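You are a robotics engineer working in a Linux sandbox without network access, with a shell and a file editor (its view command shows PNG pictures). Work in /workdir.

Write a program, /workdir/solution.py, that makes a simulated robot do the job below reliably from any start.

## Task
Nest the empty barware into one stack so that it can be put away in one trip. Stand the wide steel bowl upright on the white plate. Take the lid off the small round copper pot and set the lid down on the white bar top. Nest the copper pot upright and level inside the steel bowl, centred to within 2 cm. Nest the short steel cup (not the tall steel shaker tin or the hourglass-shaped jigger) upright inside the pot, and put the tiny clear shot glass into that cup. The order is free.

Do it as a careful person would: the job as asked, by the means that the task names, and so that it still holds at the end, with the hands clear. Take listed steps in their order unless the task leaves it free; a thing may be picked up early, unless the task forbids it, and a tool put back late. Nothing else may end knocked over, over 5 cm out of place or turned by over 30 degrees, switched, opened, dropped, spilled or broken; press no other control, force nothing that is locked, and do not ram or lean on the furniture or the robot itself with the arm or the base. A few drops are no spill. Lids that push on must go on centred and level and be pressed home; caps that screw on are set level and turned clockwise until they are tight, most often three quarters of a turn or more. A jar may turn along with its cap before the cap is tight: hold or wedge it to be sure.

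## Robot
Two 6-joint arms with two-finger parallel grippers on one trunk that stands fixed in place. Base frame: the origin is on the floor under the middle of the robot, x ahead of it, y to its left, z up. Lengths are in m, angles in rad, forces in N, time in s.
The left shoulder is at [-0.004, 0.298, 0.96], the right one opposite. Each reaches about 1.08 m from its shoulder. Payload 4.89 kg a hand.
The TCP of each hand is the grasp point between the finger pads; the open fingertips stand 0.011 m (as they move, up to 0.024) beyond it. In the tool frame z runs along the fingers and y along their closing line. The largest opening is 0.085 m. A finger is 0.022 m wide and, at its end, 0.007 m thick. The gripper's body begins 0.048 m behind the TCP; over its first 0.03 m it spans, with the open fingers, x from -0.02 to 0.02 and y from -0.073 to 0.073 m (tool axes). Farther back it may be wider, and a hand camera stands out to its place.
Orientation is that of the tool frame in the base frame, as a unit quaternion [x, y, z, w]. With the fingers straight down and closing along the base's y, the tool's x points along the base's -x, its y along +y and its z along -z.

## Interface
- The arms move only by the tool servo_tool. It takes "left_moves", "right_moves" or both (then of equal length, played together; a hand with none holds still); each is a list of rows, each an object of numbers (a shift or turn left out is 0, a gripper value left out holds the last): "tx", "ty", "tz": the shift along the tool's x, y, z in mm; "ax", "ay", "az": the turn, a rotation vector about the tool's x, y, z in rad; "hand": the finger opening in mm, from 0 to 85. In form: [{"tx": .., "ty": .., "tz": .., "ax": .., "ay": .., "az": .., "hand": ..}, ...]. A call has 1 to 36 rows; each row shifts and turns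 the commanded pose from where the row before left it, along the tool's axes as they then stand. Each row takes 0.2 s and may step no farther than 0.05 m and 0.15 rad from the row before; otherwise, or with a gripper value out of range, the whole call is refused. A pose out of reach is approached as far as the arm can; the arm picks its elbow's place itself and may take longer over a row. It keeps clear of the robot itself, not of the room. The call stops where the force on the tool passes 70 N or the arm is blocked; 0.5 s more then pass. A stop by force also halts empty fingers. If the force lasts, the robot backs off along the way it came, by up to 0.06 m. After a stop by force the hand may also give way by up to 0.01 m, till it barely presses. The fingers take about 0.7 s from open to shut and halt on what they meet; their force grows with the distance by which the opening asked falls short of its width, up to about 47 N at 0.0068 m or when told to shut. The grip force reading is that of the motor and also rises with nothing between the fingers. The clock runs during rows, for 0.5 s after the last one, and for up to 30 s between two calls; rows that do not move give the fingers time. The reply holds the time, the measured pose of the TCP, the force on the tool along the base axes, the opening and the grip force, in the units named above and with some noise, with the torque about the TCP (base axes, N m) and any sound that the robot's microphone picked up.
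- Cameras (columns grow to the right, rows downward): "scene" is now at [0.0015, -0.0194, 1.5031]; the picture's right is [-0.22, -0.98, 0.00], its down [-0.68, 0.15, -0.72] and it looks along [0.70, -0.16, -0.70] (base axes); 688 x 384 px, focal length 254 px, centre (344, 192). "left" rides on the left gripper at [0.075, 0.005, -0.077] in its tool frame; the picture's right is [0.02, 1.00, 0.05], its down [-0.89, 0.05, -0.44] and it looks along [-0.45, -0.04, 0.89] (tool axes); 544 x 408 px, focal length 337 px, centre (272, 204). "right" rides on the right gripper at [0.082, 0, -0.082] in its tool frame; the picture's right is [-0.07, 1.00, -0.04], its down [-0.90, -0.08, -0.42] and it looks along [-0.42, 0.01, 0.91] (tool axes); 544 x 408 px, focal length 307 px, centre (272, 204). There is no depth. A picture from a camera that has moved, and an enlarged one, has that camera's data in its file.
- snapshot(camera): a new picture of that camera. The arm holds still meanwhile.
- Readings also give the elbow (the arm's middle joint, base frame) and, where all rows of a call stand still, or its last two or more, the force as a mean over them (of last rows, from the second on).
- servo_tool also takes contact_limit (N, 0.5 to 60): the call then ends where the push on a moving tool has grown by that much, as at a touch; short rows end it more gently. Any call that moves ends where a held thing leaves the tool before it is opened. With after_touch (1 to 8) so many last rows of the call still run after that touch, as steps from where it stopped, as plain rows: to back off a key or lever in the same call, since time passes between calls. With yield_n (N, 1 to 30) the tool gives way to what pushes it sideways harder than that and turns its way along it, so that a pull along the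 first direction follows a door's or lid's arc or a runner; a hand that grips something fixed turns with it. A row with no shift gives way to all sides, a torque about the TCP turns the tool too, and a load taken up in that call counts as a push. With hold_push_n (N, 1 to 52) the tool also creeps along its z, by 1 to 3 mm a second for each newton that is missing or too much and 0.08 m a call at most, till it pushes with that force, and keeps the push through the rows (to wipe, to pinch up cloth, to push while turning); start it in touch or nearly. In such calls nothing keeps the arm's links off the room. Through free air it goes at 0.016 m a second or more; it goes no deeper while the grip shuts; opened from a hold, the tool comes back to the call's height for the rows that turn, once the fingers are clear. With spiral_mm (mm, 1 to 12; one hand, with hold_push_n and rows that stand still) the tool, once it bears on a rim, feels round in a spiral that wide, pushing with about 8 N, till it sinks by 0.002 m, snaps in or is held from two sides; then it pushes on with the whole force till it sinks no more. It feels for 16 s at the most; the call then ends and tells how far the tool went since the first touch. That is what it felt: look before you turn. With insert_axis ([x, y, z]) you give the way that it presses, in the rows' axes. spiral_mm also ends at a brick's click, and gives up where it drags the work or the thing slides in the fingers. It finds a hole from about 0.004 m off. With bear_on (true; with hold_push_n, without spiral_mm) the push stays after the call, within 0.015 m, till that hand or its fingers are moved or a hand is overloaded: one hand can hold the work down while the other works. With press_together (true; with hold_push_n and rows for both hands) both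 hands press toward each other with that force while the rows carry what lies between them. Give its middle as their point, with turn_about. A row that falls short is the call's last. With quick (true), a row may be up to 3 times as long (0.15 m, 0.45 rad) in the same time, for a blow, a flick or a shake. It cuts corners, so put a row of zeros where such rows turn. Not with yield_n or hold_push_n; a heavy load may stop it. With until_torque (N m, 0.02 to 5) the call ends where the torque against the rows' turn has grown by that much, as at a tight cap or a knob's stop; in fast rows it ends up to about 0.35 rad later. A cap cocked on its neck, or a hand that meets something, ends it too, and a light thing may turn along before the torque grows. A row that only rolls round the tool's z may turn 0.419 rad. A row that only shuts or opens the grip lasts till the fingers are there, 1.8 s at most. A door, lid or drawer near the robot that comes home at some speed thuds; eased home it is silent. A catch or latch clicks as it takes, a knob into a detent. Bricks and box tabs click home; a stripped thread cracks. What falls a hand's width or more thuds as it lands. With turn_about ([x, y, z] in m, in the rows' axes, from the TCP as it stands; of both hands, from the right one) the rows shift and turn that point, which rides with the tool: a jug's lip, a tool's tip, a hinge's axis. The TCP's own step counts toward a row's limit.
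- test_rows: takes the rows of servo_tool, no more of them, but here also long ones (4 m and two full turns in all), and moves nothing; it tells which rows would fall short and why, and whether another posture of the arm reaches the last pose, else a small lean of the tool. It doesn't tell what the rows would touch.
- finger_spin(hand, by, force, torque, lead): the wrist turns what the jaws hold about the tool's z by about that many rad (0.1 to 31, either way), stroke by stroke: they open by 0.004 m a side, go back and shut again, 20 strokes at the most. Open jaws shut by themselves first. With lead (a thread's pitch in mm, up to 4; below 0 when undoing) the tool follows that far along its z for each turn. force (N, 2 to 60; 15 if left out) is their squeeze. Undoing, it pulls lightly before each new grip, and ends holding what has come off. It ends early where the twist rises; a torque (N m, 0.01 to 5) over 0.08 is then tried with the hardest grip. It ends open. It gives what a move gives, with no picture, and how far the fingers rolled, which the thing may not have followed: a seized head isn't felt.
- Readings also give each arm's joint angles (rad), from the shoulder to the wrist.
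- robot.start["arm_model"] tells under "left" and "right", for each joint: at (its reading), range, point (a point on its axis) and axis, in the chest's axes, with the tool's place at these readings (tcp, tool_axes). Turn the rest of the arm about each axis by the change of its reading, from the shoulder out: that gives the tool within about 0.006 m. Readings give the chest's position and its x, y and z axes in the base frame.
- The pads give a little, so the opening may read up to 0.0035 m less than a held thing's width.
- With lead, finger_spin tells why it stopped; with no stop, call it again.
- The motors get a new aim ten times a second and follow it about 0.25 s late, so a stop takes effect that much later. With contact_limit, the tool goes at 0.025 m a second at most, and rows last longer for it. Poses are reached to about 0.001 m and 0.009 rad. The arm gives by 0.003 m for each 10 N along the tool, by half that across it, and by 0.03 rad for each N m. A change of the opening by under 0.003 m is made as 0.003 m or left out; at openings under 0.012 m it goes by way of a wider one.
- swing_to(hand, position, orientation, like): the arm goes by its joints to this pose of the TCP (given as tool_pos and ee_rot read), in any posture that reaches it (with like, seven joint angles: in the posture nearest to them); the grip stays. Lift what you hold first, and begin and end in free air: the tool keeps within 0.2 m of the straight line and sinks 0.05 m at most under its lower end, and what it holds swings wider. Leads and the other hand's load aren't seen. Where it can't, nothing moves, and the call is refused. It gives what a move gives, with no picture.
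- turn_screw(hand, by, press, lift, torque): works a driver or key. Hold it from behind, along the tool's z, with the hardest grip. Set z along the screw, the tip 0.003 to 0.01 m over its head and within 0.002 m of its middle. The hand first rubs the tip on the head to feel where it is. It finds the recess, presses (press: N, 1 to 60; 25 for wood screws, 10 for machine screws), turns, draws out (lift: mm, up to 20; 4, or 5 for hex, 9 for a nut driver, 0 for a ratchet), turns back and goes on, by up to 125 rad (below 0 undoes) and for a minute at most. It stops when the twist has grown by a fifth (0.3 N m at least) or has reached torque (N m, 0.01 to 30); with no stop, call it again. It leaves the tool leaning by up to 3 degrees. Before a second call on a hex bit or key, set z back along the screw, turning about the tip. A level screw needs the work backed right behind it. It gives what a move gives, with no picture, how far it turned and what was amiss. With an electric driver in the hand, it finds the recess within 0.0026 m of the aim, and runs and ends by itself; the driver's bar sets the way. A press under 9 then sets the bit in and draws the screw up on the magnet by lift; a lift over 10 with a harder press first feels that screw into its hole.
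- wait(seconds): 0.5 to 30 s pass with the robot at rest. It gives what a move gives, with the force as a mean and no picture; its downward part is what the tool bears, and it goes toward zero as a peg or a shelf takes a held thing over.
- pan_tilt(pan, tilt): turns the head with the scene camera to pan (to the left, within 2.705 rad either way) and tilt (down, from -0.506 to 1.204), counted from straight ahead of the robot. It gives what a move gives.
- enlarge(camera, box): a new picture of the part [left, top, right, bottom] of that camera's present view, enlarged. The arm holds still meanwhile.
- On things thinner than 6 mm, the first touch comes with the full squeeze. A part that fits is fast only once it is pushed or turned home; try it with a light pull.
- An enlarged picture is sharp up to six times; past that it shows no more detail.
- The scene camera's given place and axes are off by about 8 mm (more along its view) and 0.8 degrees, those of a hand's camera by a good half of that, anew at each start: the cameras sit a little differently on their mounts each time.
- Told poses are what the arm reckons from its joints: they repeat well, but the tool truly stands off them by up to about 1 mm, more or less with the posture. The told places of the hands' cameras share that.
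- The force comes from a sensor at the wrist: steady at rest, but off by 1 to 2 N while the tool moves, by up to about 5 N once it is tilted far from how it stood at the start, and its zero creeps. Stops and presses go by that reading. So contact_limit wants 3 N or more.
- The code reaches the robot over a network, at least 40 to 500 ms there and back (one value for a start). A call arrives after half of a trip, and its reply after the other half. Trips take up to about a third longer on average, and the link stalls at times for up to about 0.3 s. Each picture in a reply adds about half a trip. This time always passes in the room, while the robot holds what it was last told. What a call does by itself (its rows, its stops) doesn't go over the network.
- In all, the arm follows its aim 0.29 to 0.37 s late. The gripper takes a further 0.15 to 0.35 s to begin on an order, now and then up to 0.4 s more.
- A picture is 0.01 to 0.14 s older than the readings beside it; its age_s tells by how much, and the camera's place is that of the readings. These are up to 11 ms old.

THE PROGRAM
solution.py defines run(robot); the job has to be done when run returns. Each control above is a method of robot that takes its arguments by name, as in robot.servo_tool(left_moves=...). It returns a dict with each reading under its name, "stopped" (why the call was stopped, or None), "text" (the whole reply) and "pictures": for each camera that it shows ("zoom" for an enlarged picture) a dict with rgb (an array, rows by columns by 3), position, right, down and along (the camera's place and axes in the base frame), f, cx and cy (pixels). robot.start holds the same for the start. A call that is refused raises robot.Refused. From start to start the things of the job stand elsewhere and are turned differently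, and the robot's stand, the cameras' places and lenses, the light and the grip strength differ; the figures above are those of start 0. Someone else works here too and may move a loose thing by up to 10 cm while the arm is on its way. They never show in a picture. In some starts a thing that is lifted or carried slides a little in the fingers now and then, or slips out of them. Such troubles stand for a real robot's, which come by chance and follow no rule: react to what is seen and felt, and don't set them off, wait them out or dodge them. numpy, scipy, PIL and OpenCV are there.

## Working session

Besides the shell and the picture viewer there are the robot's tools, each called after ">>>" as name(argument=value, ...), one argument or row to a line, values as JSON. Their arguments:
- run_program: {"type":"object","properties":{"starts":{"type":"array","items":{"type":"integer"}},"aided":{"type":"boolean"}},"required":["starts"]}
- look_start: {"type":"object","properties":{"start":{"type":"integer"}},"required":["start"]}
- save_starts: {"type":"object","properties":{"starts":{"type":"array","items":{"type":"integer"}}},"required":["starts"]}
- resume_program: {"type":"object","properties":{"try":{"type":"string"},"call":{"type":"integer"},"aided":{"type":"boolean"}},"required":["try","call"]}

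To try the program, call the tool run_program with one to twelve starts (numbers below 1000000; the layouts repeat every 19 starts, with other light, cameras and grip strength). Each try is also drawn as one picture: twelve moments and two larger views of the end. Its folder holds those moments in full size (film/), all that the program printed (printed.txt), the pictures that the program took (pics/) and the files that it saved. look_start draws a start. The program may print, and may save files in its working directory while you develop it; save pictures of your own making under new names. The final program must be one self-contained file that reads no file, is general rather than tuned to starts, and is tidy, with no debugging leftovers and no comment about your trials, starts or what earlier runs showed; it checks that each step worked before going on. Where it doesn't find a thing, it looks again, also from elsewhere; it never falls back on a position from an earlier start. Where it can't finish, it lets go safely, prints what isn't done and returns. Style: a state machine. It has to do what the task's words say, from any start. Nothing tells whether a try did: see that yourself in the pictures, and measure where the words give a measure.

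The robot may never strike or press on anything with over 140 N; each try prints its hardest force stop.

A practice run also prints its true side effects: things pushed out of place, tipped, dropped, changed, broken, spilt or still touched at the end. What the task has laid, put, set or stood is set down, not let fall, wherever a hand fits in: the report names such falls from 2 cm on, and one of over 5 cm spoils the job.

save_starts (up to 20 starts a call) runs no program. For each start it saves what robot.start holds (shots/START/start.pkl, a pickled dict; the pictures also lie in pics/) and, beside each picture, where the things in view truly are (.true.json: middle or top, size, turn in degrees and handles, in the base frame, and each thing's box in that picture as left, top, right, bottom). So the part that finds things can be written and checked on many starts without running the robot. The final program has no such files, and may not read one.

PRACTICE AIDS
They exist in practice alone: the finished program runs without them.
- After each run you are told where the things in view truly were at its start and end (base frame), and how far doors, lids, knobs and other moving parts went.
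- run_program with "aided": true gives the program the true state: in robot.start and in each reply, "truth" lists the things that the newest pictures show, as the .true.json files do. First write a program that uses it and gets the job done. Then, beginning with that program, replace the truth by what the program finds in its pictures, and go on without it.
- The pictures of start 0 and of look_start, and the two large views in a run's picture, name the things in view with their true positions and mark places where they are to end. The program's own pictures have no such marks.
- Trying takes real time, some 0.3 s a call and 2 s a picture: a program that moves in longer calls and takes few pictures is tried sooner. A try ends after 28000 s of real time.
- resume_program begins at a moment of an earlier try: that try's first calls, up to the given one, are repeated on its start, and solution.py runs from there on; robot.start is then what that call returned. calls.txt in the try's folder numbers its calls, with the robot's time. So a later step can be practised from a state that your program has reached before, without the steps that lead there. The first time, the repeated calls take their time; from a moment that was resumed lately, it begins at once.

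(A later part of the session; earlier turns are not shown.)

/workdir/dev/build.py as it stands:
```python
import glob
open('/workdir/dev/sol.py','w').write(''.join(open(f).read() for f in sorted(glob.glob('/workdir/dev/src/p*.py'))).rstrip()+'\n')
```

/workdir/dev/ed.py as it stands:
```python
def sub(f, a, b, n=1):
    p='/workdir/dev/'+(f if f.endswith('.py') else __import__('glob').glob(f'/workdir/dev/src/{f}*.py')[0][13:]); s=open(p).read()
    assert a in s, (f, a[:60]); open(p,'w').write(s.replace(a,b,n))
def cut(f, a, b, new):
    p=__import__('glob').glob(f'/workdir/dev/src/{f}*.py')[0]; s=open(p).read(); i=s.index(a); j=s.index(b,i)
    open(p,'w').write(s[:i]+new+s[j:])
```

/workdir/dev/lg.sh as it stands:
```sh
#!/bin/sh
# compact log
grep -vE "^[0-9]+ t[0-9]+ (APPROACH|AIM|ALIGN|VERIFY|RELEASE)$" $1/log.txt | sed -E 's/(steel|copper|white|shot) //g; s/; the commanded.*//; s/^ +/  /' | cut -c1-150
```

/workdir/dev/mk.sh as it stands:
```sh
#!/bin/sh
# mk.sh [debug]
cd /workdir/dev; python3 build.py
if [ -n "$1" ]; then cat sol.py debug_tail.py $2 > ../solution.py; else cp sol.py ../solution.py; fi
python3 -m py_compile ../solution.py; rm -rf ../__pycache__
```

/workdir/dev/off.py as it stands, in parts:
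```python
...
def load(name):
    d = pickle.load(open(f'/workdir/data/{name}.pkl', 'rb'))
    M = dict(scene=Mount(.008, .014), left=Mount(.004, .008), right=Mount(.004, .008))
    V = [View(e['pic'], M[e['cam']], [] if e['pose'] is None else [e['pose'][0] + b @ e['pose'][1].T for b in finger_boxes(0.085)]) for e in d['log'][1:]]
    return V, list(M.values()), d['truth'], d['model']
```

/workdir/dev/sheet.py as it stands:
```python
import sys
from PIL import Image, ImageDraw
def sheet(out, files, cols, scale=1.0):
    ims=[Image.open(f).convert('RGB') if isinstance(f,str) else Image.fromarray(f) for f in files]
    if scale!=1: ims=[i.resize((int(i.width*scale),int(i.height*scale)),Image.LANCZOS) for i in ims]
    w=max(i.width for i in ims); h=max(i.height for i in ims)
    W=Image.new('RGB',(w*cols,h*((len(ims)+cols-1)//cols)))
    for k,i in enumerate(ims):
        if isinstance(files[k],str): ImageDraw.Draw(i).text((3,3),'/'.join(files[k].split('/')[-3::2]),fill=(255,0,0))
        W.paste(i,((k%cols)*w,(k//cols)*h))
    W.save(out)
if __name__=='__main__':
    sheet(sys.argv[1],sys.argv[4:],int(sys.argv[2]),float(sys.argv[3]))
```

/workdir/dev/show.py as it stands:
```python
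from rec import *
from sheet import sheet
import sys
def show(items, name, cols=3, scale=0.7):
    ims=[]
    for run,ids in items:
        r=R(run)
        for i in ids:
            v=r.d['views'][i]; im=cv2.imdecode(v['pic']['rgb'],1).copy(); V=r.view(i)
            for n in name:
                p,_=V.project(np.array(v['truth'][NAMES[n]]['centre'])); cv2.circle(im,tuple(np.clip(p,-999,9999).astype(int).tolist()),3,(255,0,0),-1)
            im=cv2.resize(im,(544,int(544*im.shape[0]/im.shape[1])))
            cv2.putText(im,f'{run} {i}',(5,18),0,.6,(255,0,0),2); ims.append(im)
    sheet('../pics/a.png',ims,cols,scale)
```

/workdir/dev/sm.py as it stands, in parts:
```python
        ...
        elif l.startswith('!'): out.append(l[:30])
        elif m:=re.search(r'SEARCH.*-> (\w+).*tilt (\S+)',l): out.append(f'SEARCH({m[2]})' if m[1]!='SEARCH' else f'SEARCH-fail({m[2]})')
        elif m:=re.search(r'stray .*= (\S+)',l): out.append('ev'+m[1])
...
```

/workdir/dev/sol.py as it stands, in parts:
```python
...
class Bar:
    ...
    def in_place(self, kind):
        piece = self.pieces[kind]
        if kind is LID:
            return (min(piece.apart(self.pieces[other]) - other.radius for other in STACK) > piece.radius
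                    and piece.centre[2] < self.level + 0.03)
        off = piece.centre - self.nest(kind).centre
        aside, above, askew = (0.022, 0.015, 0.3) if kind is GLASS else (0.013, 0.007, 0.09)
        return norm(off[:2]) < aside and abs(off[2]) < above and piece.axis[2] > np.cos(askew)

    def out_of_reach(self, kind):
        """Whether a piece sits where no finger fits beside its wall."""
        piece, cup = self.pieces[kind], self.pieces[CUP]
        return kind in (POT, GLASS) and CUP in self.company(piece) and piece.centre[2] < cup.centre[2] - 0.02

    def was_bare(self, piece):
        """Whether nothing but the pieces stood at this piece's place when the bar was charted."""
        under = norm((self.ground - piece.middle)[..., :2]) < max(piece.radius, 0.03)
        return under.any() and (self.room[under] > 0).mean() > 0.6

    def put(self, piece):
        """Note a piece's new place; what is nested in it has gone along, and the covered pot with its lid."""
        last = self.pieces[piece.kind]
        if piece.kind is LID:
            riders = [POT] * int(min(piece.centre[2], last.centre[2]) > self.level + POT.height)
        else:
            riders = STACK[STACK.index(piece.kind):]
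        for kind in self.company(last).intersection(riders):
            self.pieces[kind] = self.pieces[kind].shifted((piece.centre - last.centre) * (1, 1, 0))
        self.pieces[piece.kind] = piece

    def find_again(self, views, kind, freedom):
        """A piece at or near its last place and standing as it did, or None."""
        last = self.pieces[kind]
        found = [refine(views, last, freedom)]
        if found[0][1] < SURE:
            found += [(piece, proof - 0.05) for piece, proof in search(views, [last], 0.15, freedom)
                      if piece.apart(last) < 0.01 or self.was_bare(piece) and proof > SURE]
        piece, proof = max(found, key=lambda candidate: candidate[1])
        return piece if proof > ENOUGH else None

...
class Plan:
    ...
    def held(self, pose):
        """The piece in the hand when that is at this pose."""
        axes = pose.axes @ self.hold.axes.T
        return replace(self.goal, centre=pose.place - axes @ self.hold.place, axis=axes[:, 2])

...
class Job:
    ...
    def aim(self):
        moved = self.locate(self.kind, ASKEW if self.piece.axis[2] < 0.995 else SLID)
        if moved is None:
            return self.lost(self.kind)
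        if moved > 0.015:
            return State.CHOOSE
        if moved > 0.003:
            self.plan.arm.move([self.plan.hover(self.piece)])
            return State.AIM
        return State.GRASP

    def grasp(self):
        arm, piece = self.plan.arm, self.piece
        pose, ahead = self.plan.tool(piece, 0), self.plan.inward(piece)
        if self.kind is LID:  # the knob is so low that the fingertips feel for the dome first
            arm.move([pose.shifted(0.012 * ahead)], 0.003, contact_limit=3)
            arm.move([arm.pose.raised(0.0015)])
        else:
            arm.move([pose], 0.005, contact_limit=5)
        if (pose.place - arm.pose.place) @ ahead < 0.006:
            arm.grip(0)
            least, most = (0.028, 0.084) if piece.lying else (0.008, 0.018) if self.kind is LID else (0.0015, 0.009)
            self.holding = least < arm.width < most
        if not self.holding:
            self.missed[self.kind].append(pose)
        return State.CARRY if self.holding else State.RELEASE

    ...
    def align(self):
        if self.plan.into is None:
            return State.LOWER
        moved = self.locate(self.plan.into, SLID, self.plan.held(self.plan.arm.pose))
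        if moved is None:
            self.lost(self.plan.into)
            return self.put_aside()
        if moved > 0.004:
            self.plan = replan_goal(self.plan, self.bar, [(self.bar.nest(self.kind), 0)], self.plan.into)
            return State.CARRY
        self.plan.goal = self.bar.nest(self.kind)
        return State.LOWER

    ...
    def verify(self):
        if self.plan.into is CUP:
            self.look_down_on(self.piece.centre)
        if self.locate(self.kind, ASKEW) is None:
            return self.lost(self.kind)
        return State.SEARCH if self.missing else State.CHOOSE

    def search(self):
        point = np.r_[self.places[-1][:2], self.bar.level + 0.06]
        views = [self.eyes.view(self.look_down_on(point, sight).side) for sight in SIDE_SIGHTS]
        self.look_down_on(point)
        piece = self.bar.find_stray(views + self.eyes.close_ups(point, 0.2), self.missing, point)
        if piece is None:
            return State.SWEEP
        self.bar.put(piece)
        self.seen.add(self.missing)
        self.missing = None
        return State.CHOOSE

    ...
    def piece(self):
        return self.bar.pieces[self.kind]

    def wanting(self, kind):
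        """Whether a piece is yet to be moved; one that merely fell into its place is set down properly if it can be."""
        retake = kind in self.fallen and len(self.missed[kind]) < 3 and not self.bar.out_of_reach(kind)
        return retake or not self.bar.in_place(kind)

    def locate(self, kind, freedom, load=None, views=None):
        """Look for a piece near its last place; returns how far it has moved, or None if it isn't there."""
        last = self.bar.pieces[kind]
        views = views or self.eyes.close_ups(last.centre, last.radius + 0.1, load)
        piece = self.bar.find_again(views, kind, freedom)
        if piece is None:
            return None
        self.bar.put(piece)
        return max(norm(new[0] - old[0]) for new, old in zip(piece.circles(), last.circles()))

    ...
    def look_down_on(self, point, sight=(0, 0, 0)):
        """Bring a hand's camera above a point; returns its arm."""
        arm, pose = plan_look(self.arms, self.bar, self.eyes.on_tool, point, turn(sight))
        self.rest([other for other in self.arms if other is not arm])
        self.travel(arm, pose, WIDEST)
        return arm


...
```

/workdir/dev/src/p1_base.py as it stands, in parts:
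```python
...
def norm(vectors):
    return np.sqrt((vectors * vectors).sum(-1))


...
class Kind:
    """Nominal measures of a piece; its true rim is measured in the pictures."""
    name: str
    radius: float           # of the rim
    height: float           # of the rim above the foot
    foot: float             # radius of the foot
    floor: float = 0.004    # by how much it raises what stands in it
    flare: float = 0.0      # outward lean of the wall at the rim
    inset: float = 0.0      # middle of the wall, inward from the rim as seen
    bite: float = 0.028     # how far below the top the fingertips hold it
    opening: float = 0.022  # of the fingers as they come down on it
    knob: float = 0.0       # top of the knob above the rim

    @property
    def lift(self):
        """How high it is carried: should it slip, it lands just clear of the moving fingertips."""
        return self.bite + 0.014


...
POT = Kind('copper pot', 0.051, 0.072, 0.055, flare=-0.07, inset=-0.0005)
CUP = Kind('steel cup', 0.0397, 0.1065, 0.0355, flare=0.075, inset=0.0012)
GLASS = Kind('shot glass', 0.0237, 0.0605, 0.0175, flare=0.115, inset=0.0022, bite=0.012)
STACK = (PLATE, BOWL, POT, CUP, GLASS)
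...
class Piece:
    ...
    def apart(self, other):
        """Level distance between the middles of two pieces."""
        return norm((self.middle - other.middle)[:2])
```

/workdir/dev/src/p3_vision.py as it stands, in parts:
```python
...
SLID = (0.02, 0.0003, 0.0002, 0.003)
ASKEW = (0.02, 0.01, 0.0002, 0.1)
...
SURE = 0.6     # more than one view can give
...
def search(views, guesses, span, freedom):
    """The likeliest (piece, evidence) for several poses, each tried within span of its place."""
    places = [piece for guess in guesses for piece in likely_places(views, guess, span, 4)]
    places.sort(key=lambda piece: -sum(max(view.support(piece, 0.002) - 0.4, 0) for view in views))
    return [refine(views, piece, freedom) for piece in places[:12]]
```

```bash
cd /workdir/dev; cat > t9.py <<'E'
import pickle,glob,re,sys,numpy as np
N={'steel bowl':'steel ice bowl','copper lid':'copper lid','copper pot':'copper pot','steel cup':'steel julep cup','shot glass':'shot glass'}
# things that moved while they were not yet handled
for d in sorted(glob.glob(f'../runs/{sys.argv[1]}_*')):
    R=pickle.load(open(d+'/rec.pkl','rb')); kind=None; v=0; first={}; cur={}; out=[]
    for l in open(d+'/log.txt'):
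        if m:=re.search(r'CHOOSE.* (\w+ \w+) (left|right)',l): kind=m[1]
        if m:=re.search(r' v(\d+)',l): v=int(m[1]); cur[v]=kind
        if 'CARRY' in l: first.setdefault(N[kind],v+2)
    last={}
    for i,V in enumerate(R['views']):
        for n,t in V['truth'].items():
            if 'centre' not in t or i>first.get(n,1e9): continue
            if n in last and np.linalg.norm(np.subtract(t['centre'],last[n]))>.008: out.append(f"{n} {np.linalg.norm(np.subtract(t['centre'],last[n]))*1000:.0f} v{i}({cur.get(max([k for k in cur if k<=i],default=0))})"); last[n]=t['centre']
            last.setdefault(n,t['centre'])
    if out: print(d[8:],' | '.join(out))
E
python3 t9.py '01[23478]'
python3 - <<'E'
from ed import *
sub('sm.py',"m[1]!='SEARCH'","m[1]!='SWEEP'")
sub('p4','(0.022, 0.015, 0.3) if kind is GLASS else (0.013, 0.007, 0.09)','(0.025, 0.015, 0.6) if kind is GLASS else (0.017, 0.007, 0.09)')
sub('p4','if piece.apart(last) < 0.01 or self.was_bare(piece) and proof > SURE]','if piece.apart(last) < 0.02 or (self.was_bare(piece) and proof > SURE)]')
sub('p6','''        if self.plan.into is CUP:
            self.look_down_on(self.piece.centre)
        if self.locate(self.kind, ASKEW) is None:''','''        sunk = self.bar.out_of_reach(self.kind)
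        if sunk:
            self.look_down_on(self.piece.centre)
        if self.locate(self.kind, SLID if sunk else ASKEW) is None:''')
E
./mk.sh debug
```

```text
013_start3 side plate 9 v82(shot glass) | side plate 14 v85(shot glass)
014_start0 steel ice bowl 57 v19(steel bowl)
014_start14 steel ice bowl 70 v16(steel bowl)
014_start7 copper lid 10 v46(copper lid) | copper pot 8 v46(copper lid) | copper lid 11 v70(copper lid) | copper pot 10 v70(copper lid)
014_start8 steel ice bowl 478 v18(steel bowl)
018_start12 copper pot 9 v28(copper lid)
018_start13 steel julep cup 79 v48(steel cup)
018_start17 steel ice bowl 58 v16(steel bowl)
018_start18 copper pot 12 v28(copper lid)
```

>>> run_program(
  starts=[20,22,23,24,25,26,27,28,29,30,31,32],
  aided=true,
)

```text
start 20: the program ran to its end; ended at 197 s after 128 calls; force stops 0; side effects: none; picture: runs/019_start20/film.png
truly, at the start (base frame, m): steel ice bowl middle [0.632, -0.373, 0.942], turned 7.0 degrees; side plate middle [0.801, -0.06, 0.907], turned -149.0 degrees; copper lid middle [0.8, 0.286, 0.98], turned -69.0 degrees; white bar top top [0.925, -0.181, 0.897], turned -93.0 degrees; copper pot middle [0.8, 0.286, 0.933], turned -69.0 degrees; ice bowl top [0.632, -0.373, 0.901], turned 7.0 degrees; steel julep cup middle [0.611, -0.082, 0.951], turned -6.0 degrees; shot glass middle [0.661, 0.265, 0.927], turned -89.0 degrees; coffee liqueur bottle stopper middle [0.681, 0.125, 1.128], turned -53.0 degrees
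truly, at the end (base frame, m): steel ice bowl middle [0.802, -0.06, 0.949], turned 15.0 degrees; side plate middle [0.802, -0.06, 0.907], turned -149.0 degrees; copper lid middle [0.75, 0.46, 0.913], turned -54.0 degrees; white bar top top [0.925, -0.181, 0.897], turned -93.0 degrees; copper pot middle [0.8, -0.057, 0.943], turned 58.0 degrees; ice bowl top [0.802, -0.06, 0.907], turned 15.0 degrees; steel julep cup middle [0.794, -0.053, 0.965], turned -26.0 degrees; copper pot top [0.8, -0.057, 0.911], turned 58.0 degrees; shot glass middle [0.793, -0.044, 0.945], turned -119.0 degrees; coffee liqueur bottle stopper middle [0.681, 0.125, 1.128], turned -53.0 degrees
The barware is nested.

start 22: the program ran to its end; ended at 213 s after 113 calls; force stops 0; side effects: none; picture: runs/019_start22/film.png
truly, at the start (base frame, m): steel ice bowl middle [0.924, -0.304, 0.936], turned -63.0 degrees; side plate middle [0.78, 0.1, 0.901], turned 160.0 degrees; copper lid middle [0.864, 0.36, 0.974], turned 91.0 degrees; white bar top top [0.967, -0.057, 0.891], turned -90.0 degrees; copper pot middle [0.864, 0.36, 0.927], turned 91.0 degrees; steel julep cup middle [0.712, -0.129, 0.945], turned -36.0 degrees; shot glass middle [0.68, 0.259, 0.921], turned 31.0 degrees; mint amaro bottle cap middle [0.783, -0.511, 1.168], turned 159.0 degrees
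truly, at the end (base frame, m): steel ice bowl middle [0.78, 0.1, 0.943], turned -18.0 degrees; side plate middle [0.78, 0.1, 0.901], turned 160.0 degrees; copper lid middle [0.87, 0.549, 0.907], turned 60.0 degrees; white bar top top [0.967, -0.057, 0.891], turned -90.0 degrees; copper pot middle [0.78, 0.1, 0.938], turned 92.0 degrees; ice bowl top [0.78, 0.1, 0.902], turned -18.0 degrees; steel julep cup middle [0.781, 0.105, 0.96], turned -49.0 degrees; copper pot top [0.78, 0.1, 0.906], turned 92.0 degrees; shot glass middle [0.784, 0.113, 0.94], turned 10.0 degrees; mint amaro bottle cap middle [0.783, -0.511, 1.168], turned 159.0 degrees
The barware is nested.

start 23: the program ran to its end; ended at 247 s after 133 calls; force stops 0; side effects: none; picture: runs/019_start23/film.png
truly, at the start (base frame, m): steel ice bowl middle [1.013, -0.421, 0.952], turned -112.0 degrees; side plate middle [0.821, -0.032, 0.917], turned -86.0 degrees; copper lid middle [0.713, 0.319, 0.99], turned 150.0 degrees; white bar top top [0.967, -0.149, 0.907], turned -91.0 degrees; copper pot middle [0.713, 0.319, 0.943], turned 150.0 degrees; steel julep cup middle [0.651, -0.252, 0.961], turned 56.0 degrees; shot glass middle [0.889, 0.206, 0.937], turned -62.0 degrees
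truly, at the end (base frame, m): steel ice bowl middle [0.82, -0.033, 0.959], turned -146.0 degrees; side plate middle [0.82, -0.033, 0.917], turned -85.0 degrees; copper lid middle [0.72, 0.16, 0.923], turned 133.0 degrees; white bar top top [0.967, -0.149, 0.907], turned -91.0 degrees; copper pot middle [0.823, -0.032, 0.954], turned 159.0 degrees; ice bowl top [0.82, -0.033, 0.918], turned -146.0 degrees; steel julep cup middle [0.818, -0.029, 0.976], turned 24.0 degrees; copper pot top [0.823, -0.032, 0.922], turned 159.0 degrees; shot glass middle [0.814, -0.026, 0.956], turned -59.0 degrees
The copper pot slipped from the fingers.
The barware is nested.

start 24: the program ran to its end; ended at 204 s after 126 calls; force stops 0; side effects: none; picture: runs/019_start24/film.png
truly, at the start (base frame, m): steel ice bowl middle [0.808, -0.289, 0.953], turned 84.0 degrees; side plate middle [0.737, -0.022, 0.917], turned -75.0 degrees; copper lid middle [0.878, 0.296, 0.99], turned 174.0 degrees; white bar top top [0.892, -0.147, 0.907], turned -94.0 degrees; copper pot middle [0.878, 0.296, 0.943], turned 174.0 degrees; steel julep cup middle [0.619, -0.176, 0.961], turned 68.0 degrees; copper pot top [0.878, 0.296, 0.911], turned 174.0 degrees; shot glass middle [0.741, 0.299, 0.937], turned -37.0 degrees; dry vermouth bottle cap middle [0.588, -0.447, 1.162], turned -118.0 degrees; dry vermouth bottle middle [0.588, -0.447, 1.04], turned -118.0 degrees
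truly, at the end (base frame, m): steel ice bowl middle [0.738, -0.022, 0.959], turned 98.0 degrees; side plate middle [0.738, -0.022, 0.917], turned -75.0 degrees; copper lid middle [0.779, 0.459, 0.923], turned -156.0 degrees; white bar top top [0.892, -0.147, 0.907], turned -94.0 degrees; copper pot middle [0.739, -0.023, 0.954], turned 127.0 degrees; ice bowl top [0.738, -0.022, 0.918], turned 98.0 degrees; steel julep cup middle [0.74, -0.019, 0.976], turned 79.0 degrees; copper pot top [0.739, -0.023, 0.922], turned 127.0 degrees; shot glass middle [0.744, -0.024, 0.956], turned -64.0 degrees; dry vermouth bottle cap middle [0.588, -0.447, 1.162], turned -118.0 degrees; dry vermouth bottle middle [0.588, -0.447, 1.04], turned -118.0 degrees
The barware is nested.

start 25: the program ran to its end; ended at 258 s after 168 calls; force stops 0; side effects: none; picture: runs/019_start25/film.png
truly, at the start (base frame, m): steel ice bowl middle [0.796, -0.282, 0.954], turned -89.0 degrees; side plate middle [0.736, 0.081, 0.918], turned 153.0 degrees; copper lid middle [0.633, 0.375, 0.991], turned -132.0 degrees; white bar top top [0.885, -0.138, 0.908], turned -92.0 degrees; copper pot middle [0.633, 0.375, 0.944], turned -132.0 degrees; steel julep cup middle [0.609, -0.238, 0.962], turned 120.0 degrees; shot glass middle [0.819, 0.262, 0.938], turned 164.0 degrees
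truly, at the end (base frame, m): steel ice bowl middle [0.738, 0.063, 0.96], turned -64.0 degrees; side plate middle [0.738, 0.063, 0.918], turned 162.0 degrees; copper lid middle [0.661, 0.55, 0.924], turned -117.0 degrees; white bar top top [0.885, -0.138, 0.908], turned -92.0 degrees; copper pot middle [0.737, 0.064, 0.955], turned -141.0 degrees; ice bowl top [0.738, 0.063, 0.919], turned -64.0 degrees; steel julep cup middle [0.737, 0.07, 0.977], turned 121.0 degrees; copper pot top [0.737, 0.064, 0.923], turned -141.0 degrees; shot glass middle [0.74, 0.078, 0.957], turned 127.0 degrees
The barware is nested.

start 26: the program ran to its end; ended at 191 s after 112 calls; force stops 0; side effects: none; picture: runs/019_start26/film.png
truly, at the start (base frame, m): steel ice bowl middle [0.962, -0.27, 0.949], turned -77.0 degrees; side plate middle [0.821, 0.124, 0.913], turned 14.0 degrees; copper lid middle [0.764, 0.448, 0.986], turned 138.0 degrees; white bar top top [0.976, 0.014, 0.903], turned -86.0 degrees; copper pot middle [0.764, 0.448, 0.939], turned 138.0 degrees; steel julep cup middle [0.685, -0.14, 0.957], turned -4.0 degrees; shot glass middle [0.649, 0.12, 0.933], turned -13.0 degrees
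truly, at the end (base frame, m): steel ice bowl middle [0.822, 0.12, 0.955], turned -63.0 degrees; side plate middle [0.822, 0.12, 0.913], turned 16.0 degrees; copper lid middle [0.688, 0.311, 0.919], turned 168.0 degrees; white bar top top [0.976, 0.014, 0.903], turned -86.0 degrees; copper pot middle [0.826, 0.119, 0.95], turned 92.0 degrees; ice bowl top [0.822, 0.12, 0.914], turned -63.0 degrees; steel julep cup middle [0.827, 0.119, 0.972], turned 16.0 degrees; copper pot top [0.826, 0.119, 0.918], turned 92.0 degrees; shot glass middle [0.826, 0.117, 0.952], turned -14.0 degrees; rested tequila bottle stopper middle [0.637, 0.599, 1.225], turned -114.0 degrees
The barware is nested.

start 27: the program ran to its end; ended at 202 s after 114 calls; force stops 0; side effects: none; picture: runs/019_start27/film.png
truly, at the start (base frame, m): steel ice bowl middle [0.867, -0.48, 0.942], turned 119.0 degrees; side plate middle [0.805, -0.006, 0.907], turned -95.0 degrees; copper lid middle [0.816, 0.248, 0.979], turned 38.0 degrees; white bar top top [0.938, -0.132, 0.897], turned -90.0 degrees; copper pot middle [0.816, 0.248, 0.933], turned 38.0 degrees; steel julep cup middle [0.665, -0.235, 0.951], turned 24.0 degrees; shot glass middle [0.752, 0.378, 0.927], turned 10.0 degrees; mint amaro bottle cap middle [0.65, -0.431, 1.173], turned -68.0 degrees
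truly, at the end (base frame, m): steel ice bowl middle [0.805, -0.006, 0.948], turned 104.0 degrees; side plate middle [0.805, -0.006, 0.907], turned -95.0 degrees; copper lid middle [0.692, 0.16, 0.912], turned 24.0 degrees; white bar top top [0.938, -0.132, 0.897], turned -90.0 degrees; copper pot middle [0.804, -0.006, 0.943], turned 53.0 degrees; ice bowl top [0.805, -0.007, 0.907], turned 104.0 degrees; steel julep cup middle [0.802, -0.001, 0.965], turned 39.0 degrees; copper pot top [0.804, -0.006, 0.911], turned 53.0 degrees; shot glass middle [0.8, 0.005, 0.945], turned -25.0 degrees; mint amaro bottle cap middle [0.65, -0.431, 1.173], turned -68.0 degrees; blackcurrant liqueur bottle cap middle [0.823, -0.291, 1.187], turned -166.0 degrees
The barware is nested.

start 28: the program ran to its end; ended at 185 s after 114 calls; force stops 0; side effects: none; picture: runs/019_start28/film.png
truly, at the start (base frame, m): steel ice bowl middle [0.983, -0.253, 0.938], turned -176.0 degrees; side plate middle [0.749, -0.04, 0.903], turned 31.0 degrees; copper lid middle [0.733, 0.296, 0.975], turned 40.0 degrees; white bar top top [0.956, -0.183, 0.893], turned -93.0 degrees; copper pot middle [0.733, 0.296, 0.929], turned 40.0 degrees; steel julep cup middle [0.638, -0.3, 0.947], turned 64.0 degrees; shot glass middle [0.662, 0.119, 0.923], turned -173.0 degrees; apricot brandy bottle stopper middle [0.661, -0.503, 1.083], turned -33.0 degrees; apricot brandy bottle middle [0.661, -0.503, 0.99], turned -33.0 degrees
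truly, at the end (base frame, m): steel ice bowl middle [0.746, -0.039, 0.945], turned 136.0 degrees; side plate middle [0.746, -0.039, 0.903], turned 30.0 degrees; copper lid middle [0.75, 0.49, 0.908], turned 55.0 degrees; white bar top top [0.956, -0.183, 0.893], turned -93.0 degrees; copper pot middle [0.745, -0.037, 0.939], turned 23.0 degrees; ice bowl top [0.746, -0.039, 0.903], turned 136.0 degrees; steel julep cup middle [0.745, -0.031, 0.961], turned 82.0 degrees; copper pot top [0.745, -0.037, 0.907], turned 23.0 degrees; shot glass middle [0.746, -0.021, 0.941], turned -167.0 degrees; apricot brandy bottle stopper middle [0.661, -0.503, 1.083], turned -33.0 degrees
The barware is nested.

start 29: the program ran to its end; ended at 187 s after 114 calls; force stops 0; side effects: none; picture: runs/019_start29/film.png
truly, at the start (base frame, m): steel ice bowl middle [0.771, -0.326, 0.955], turned 100.0 degrees; side plate middle [0.785, -0.048, 0.919], turned -121.0 degrees; copper lid middle [0.839, 0.221, 0.992], turned -95.0 degrees; white bar top top [0.91, -0.188, 0.91], turned -95.0 degrees; copper pot middle [0.839, 0.221, 0.945], turned -95.0 degrees; steel julep cup middle [0.605, -0.141, 0.963], turned -117.0 degrees; shot glass middle [0.624, 0.277, 0.939], turned -135.0 degrees
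truly, at the end (base frame, m): steel ice bowl middle [0.785, -0.048, 0.961], turned 112.0 degrees; side plate middle [0.785, -0.048, 0.919], turned -121.0 degrees; copper lid middle [0.78, 0.4, 0.925], turned -110.0 degrees; white bar top top [0.91, -0.188, 0.91], turned -95.0 degrees; copper pot middle [0.782, -0.049, 0.956], turned -97.0 degrees; ice bowl top [0.785, -0.048, 0.92], turned 112.0 degrees; steel julep cup middle [0.782, -0.042, 0.978], turned -117.0 degrees; copper pot top [0.782, -0.049, 0.924], turned -97.0 degrees; shot glass middle [0.778, -0.036, 0.958], turned -99.0 degrees; coffee liqueur bottle stopper middle [0.636, -0.538, 1.14], turned -4.0 degrees
The barware is nested.

start 30: the program ran to its end; ended at 168 s after 114 calls; force stops 0; side effects: none; picture: runs/019_start30/film.png
truly, at the start (base frame, m): steel ice bowl middle [0.735, -0.355, 0.954], turned -13.0 degrees; side plate middle [0.797, 0.009, 0.919], turned 28.0 degrees; copper lid middle [0.631, 0.203, 0.991], turned 94.0 degrees; white bar top top [0.916, -0.173, 0.909], turned -95.0 degrees; copper pot middle [0.631, 0.203, 0.945], turned 94.0 degrees; ice bowl top [0.735, -0.355, 0.913], turned -13.0 degrees; steel julep cup middle [0.694, -0.188, 0.963], turned 29.0 degrees; shot glass middle [0.79, 0.307, 0.939], turned 14.0 degrees; rested tequila bottle stopper middle [0.687, 0.483, 1.23], turned -44.0 degrees
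truly, at the end (base frame, m): steel ice bowl middle [0.797, 0.008, 0.961], turned 3.0 degrees; side plate middle [0.797, 0.008, 0.919], turned 28.0 degrees; copper lid middle [0.84, 0.19, 0.924], turned 94.0 degrees; white bar top top [0.916, -0.173, 0.909], turned -95.0 degrees; copper pot middle [0.797, 0.008, 0.955], turned 95.0 degrees; steel julep cup middle [0.799, 0.001, 0.977], turned -1.0 degrees; shot glass middle [0.799, -0.008, 0.957], turned -24.0 degrees; rested tequila bottle stopper middle [0.687, 0.483, 1.23], turned -44.0 degrees
The barware is nested.

start 31: the program ran to its end; ended at 184 s after 114 calls; force stops 0; side effects: none; picture: runs/019_start31/film.png
truly, at the start (base frame, m): steel ice bowl middle [0.932, -0.264, 0.936], turned 89.0 degrees; side plate middle [0.731, 0.093, 0.901], turned 10.0 degrees; copper lid middle [0.772, 0.412, 0.973], turned 174.0 degrees; white bar top top [0.978, 0.002, 0.891], turned -85.0 degrees; copper pot middle [0.772, 0.412, 0.927], turned 174.0 degrees; steel julep cup middle [0.689, -0.227, 0.945], turned 107.0 degrees; shot glass middle [0.653, 0.437, 0.921], turned 58.0 degrees
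truly, at the end (base frame, m): steel ice bowl middle [0.733, 0.093, 0.943], turned 116.0 degrees; side plate middle [0.733, 0.093, 0.901], turned 10.0 degrees; copper lid middle [0.72, 0.58, 0.906], turned -171.0 degrees; white bar top top [0.978, 0.002, 0.891], turned -85.0 degrees; copper pot middle [0.733, 0.093, 0.937], turned 162.0 degrees; ice bowl top [0.733, 0.093, 0.901], turned 116.0 degrees; steel julep cup middle [0.731, 0.088, 0.959], turned 109.0 degrees; copper pot top [0.733, 0.093, 0.905], turned 162.0 degrees; shot glass middle [0.727, 0.08, 0.939], turned 20.0 degrees
The barware is nested.

start 32: the program ran to its end; ended at 168 s after 122 calls; force stops 0; side effects: none; picture: runs/019_start32/film.png
truly, at the start (base frame, m): steel ice bowl middle [0.703, -0.371, 0.938], turned 72.0 degrees; side plate middle [0.744, 0.069, 0.903], turned -80.0 degrees; copper lid middle [0.781, 0.33, 0.975], turned -64.0 degrees; white bar top top [0.892, -0.074, 0.893], turned -87.0 degrees; copper pot middle [0.781, 0.33, 0.929], turned -64.0 degrees; ice bowl top [0.703, -0.371, 0.897], turned 72.0 degrees; steel julep cup middle [0.74, -0.119, 0.947], turned -174.0 degrees; shot glass middle [0.576, 0.102, 0.923], turned -79.0 degrees
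truly, at the end (base frame, m): steel ice bowl middle [0.744, 0.069, 0.944], turned 86.0 degrees; side plate middle [0.744, 0.069, 0.903], turned -80.0 degrees; copper lid middle [0.689, 0.49, 0.908], turned -79.0 degrees; white bar top top [0.892, -0.074, 0.893], turned -87.0 degrees; copper pot middle [0.746, 0.068, 0.939], turned -66.0 degrees; ice bowl top [0.744, 0.069, 0.903], turned 86.0 degrees; steel julep cup middle [0.746, 0.068, 0.961], turned -159.0 degrees; copper pot top [0.746, 0.068, 0.907], turned -66.0 degrees; shot glass middle [0.748, 0.076, 0.941], turned -94.0 degrees; malt whiskey bottle stopper middle [0.689, -0.635, 1.132], turned -23.0 degrees
The barware is nested.
```

```bash
cd /workdir/dev; python3 sm.py 019; python3 t8.py 019 | grep REAL; python3 t9.py 019
```

```text
20 e2.8 | bowl r | lid l | pot l c16.5 grasp(w0.0,z-0.5) pot~66.0 | pot l c17.0 | cup r | glass r low18.5/f37 weak:potv67=0.38 cup~6.9
22 e1.7 | bowl r | lid l | pot l | cup l low4.3/f15 | glass l low18.1/f35
23 e3.2 | bowl r bowl~6.6 | lid l | pot l SLIP5 SEARCH(0/0) ev1.84 | pot l | cup r | glass l low16.8/f30
24 e4.6 | bowl r | lid l c4.7 | pot l | cup r cup~7.5 | glass l glass~None SEARCH(1/0) ev1.70 | glass l low18.1/f36
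25 e3.2 | bowl r | lid l | pot l bowl~14.2 low127.8/f145 low137.9/f145 pot~104.4 | pot l bowl~5.3 | bowl r plate~17.0 | cup r | glass l low17.5/f36 cup~5.1
26 e3.1 | bowl r | lid l c7.4 | pot l | cup l | glass l low16.0/f37
27 e2.2 | bowl r | lid l c4.5 grasp(w12.7,z-4.0) | pot l | cup r | glass l low16.8/f33 cup~5.3
28 e2.0 | bowl r | lid l | pot l | cup r | glass l low17.5/f36 glass~16.6 weak:potv58=0.39
29 e1.6 | bowl r | lid l | pot l | cup r | glass l low16.1/f35
30 e1.8 | bowl r | lid l c7.3 low-3.8/f1 | pot l | cup r | glass l low19.4/f40 cup~5.8
31 e2.0 | bowl r | lid l | pot l | cup r | glass l low16.8/f38 weak:potv58=0.36
32 e5.3 | bowl r bowl~55.5 | bowl r bowl~10.9 | lid l | pot l | cup r | glass l low16.2/f33
019_start23 pot REAL d37 t0
019_start20 copper pot 65 v34(copper pot)
019_start24 shot glass 78 v49(shot glass)
019_start25 side plate 13 v34(copper pot)
019_start32 steel ice bowl 56 v16(steel bowl) | steel ice bowl 10 v19(steel bowl)
```

```bash
cd /workdir && dev/lg.sh runs/019_start25 | sed -n 15,42p; cd dev; python3 -c "
from show import *
show([('019_start25',[31,33,34,35,36,37,38,39])],[POT],4,.72)"
```

```text
56 t83 CHOOSE c0.0 pot left spins [3.1 2.9] lean 0.00 goal [0.735 0.081 0.991] into bowl
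  locate pot v31 1.2 s1.00 r0.55 l1.00 err [-2.6 -0.7 1.1] tilt 0/0
60 t88 GRASP w 5.3 off [0.4 0.1 -0.4]
62 t95 CARRY w 5.3 off [-0.7 0.6 129.6] held err [27.1 103.3 -6.5] tilt 0/8
  locate bowl v34 14.2 s0.80 r0.53 l0.70 err [-0.9 0.0 -0.4] tilt 0/0
66 t100 CARRY w 5.3 off [0.1 -0.1 127.3] held err [27.3 103.8 -6.9] tilt 0/8
  locate bowl v37 0.8 s0.90 r0.24 l0.92 err [-0.9 0.8 -0.3] tilt 0/0
70 t103 LOWER w 4.0 off [0.5 0.1 127.8] held err [27.4 104.0 -6.2] tilt 0/8 foot 145
  locate bowl v40 0.9 s0.90 r0.25 l0.81 err [-1.4 1.6 -0.3] tilt 0/0
76 t110 LOWER w 4.0 off [67.1 -239.0 137.9] held err [26.7 103.1 -6.4] tilt 0/9 foot 145
79 t116 CARRY w 4.0 off [0.7 1.0 42.3] held err [-1.2 107.0 -6.8] tilt 0/11
80 t120 LOWER w 4.0 off [-0.5 0.4 -0.0] held err [-2.7 106.6 -6.8] tilt 0/11 foot 8
  locate pot v43 104.4 s0.99 r0.00 l1.00 err [-1.4 -0.3 0.7] tilt 0/0
86 t126 CHOOSE c0.0 pot left spins [0.0 6.0] lean 0.00 goal [0.741 0.069 0.991] into bowl
  locate pot v46 0.1 s1.00 r0.00 l1.00 err [-1.5 -0.2 0.7] tilt 0/0
90 t131 GRASP w 3.7 off [0.2 0.2 -0.9]
92 t137 CARRY w 3.7 off [0.3 0.6 128.5] held err [1.1 -1.0 -0.7] tilt 0/0
  locate bowl v49 5.3 s1.00 r0.81 l0.91 err [-0.8 0.7 -0.1] tilt 0/0
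96 t141 CARRY w 3.7 off [0.2 0.5 128.6] held err [1.4 -1.2 -1.1] tilt 1/1
  locate bowl v52 0.4 s1.00 r0.80 l0.93 err [-0.4 0.7 0.0] tilt 0/0
100 t143 LOWER w 3.7 off [0.3 -1.0 -0.7] held err [0.8 -1.3 -0.8] tilt 0/0 foot 11
  locate pot v55 2.6 s1.00 r0.94 l1.00 err [-0.9 0.5 -0.7] tilt 0/0
106 t156 CHOOSE c0.0 bowl right spins [3.4 3.4] lean 0.00 goal [0.736 0.081 1.005] into plate
  locate bowl v58 0.7 s1.00 r0.88 l1.00 err [-0.1 0.2 -0.1] tilt 0/0
111 t165 GRASP w 2.8 off [0.4 -0.1 0.2]
113 t171 CARRY w 3.1 off [0.7 -1.7 118.4] held err [3.3 1.4 -0.6] tilt 0/1
  locate plate v61 17.0 s0.93 r0.92 l0.96 err [0.0 0.9 0.2] tilt 0/0
117 t174 CARRY w 3.1 off [0.0 0.1 118.2] held err [2.8 1.3 -1.2] tilt 1/2
```

View /workdir/pics/a.png

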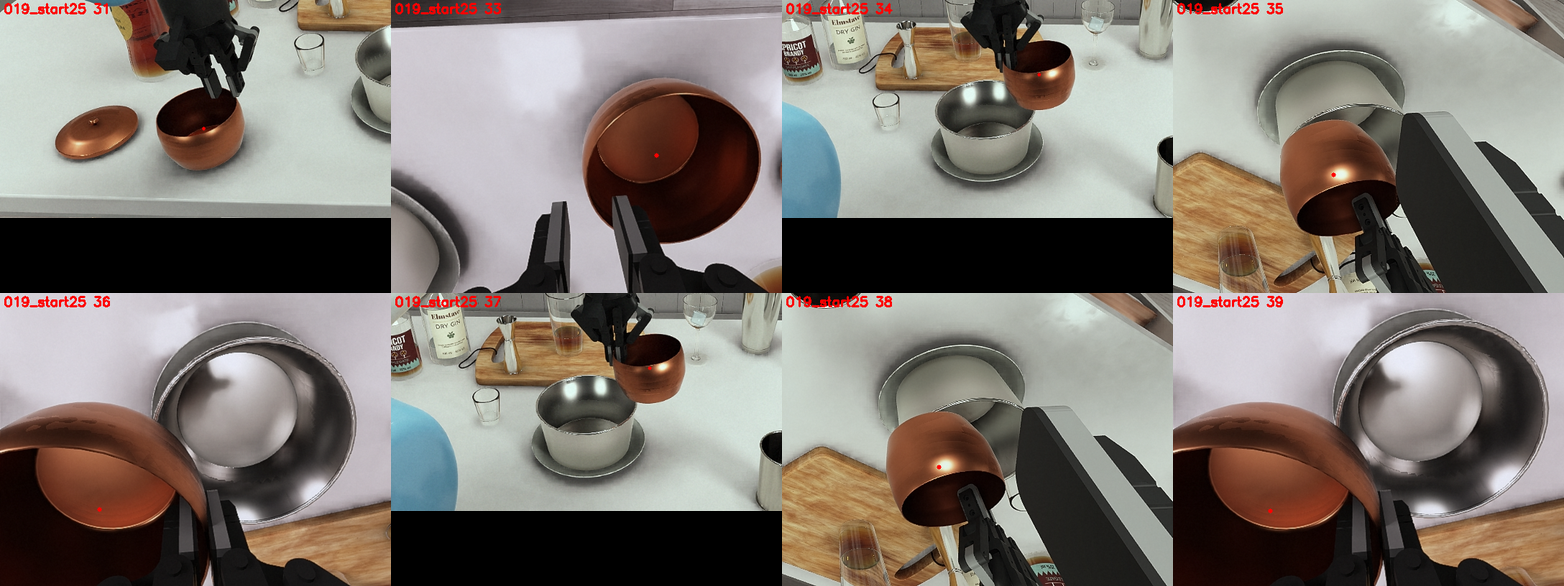

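```bash
cd /workdir/dev; python3 - <<'E'
from ed import *
sub('p6','''        if not self.holding:
            self.missed[self.kind].append(pose)
''','''        if self.holding and arm.width < 0.009:  # a piece that was moved just now may have offered its far wall
            moved = self.locate(self.kind, self.freedom)
            self.holding = moved is not None and moved < 0.012
        if not self.holding:
            self.missed[self.kind].append(pose)
''')
sub('p6','self.locate(self.kind, ASKEW if self.piece.axis[2] < 0.995 else SLID)','self.locate(self.kind, self.freedom)')
sub('p6','''    def wanting(self''','''    @property
    def freedom(self):
        return ASKEW if self.piece.axis[2] < 0.995 else SLID

    def wanting(self''')
sub('p6','''        moved = self.locate(self.plan.into, SLID, self.plan.held(self.plan.arm.pose))
''','''        moved = self.locate(self.plan.into, SLID)
''')
sub('p6','def locate(self, kind, freedom, load=None, views=None):','def locate(self, kind, freedom, views=None):')
sub('p6','''        last = self.bar.pieces[kind]
        views = views or''','''        last = self.bar.pieces[kind]
        load = self.plan.held(self.plan.arm.pose) if self.holding and kind is not self.kind else None
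        views = views or''')
sub('p6','''        self.bar.put(piece)
        return max(''','''        self.bar.put(piece, whole_stack=load is not None)
        return max(''')
sub('p4','def put(self, piece):','def put(self, piece, whole_stack=False):')
sub('p4','riders = STACK[STACK.index(piece.kind):]','riders = STACK if whole_stack else STACK[STACK.index(piece.kind):]')
E
./mk.sh debug
```

```text
(no output)
```

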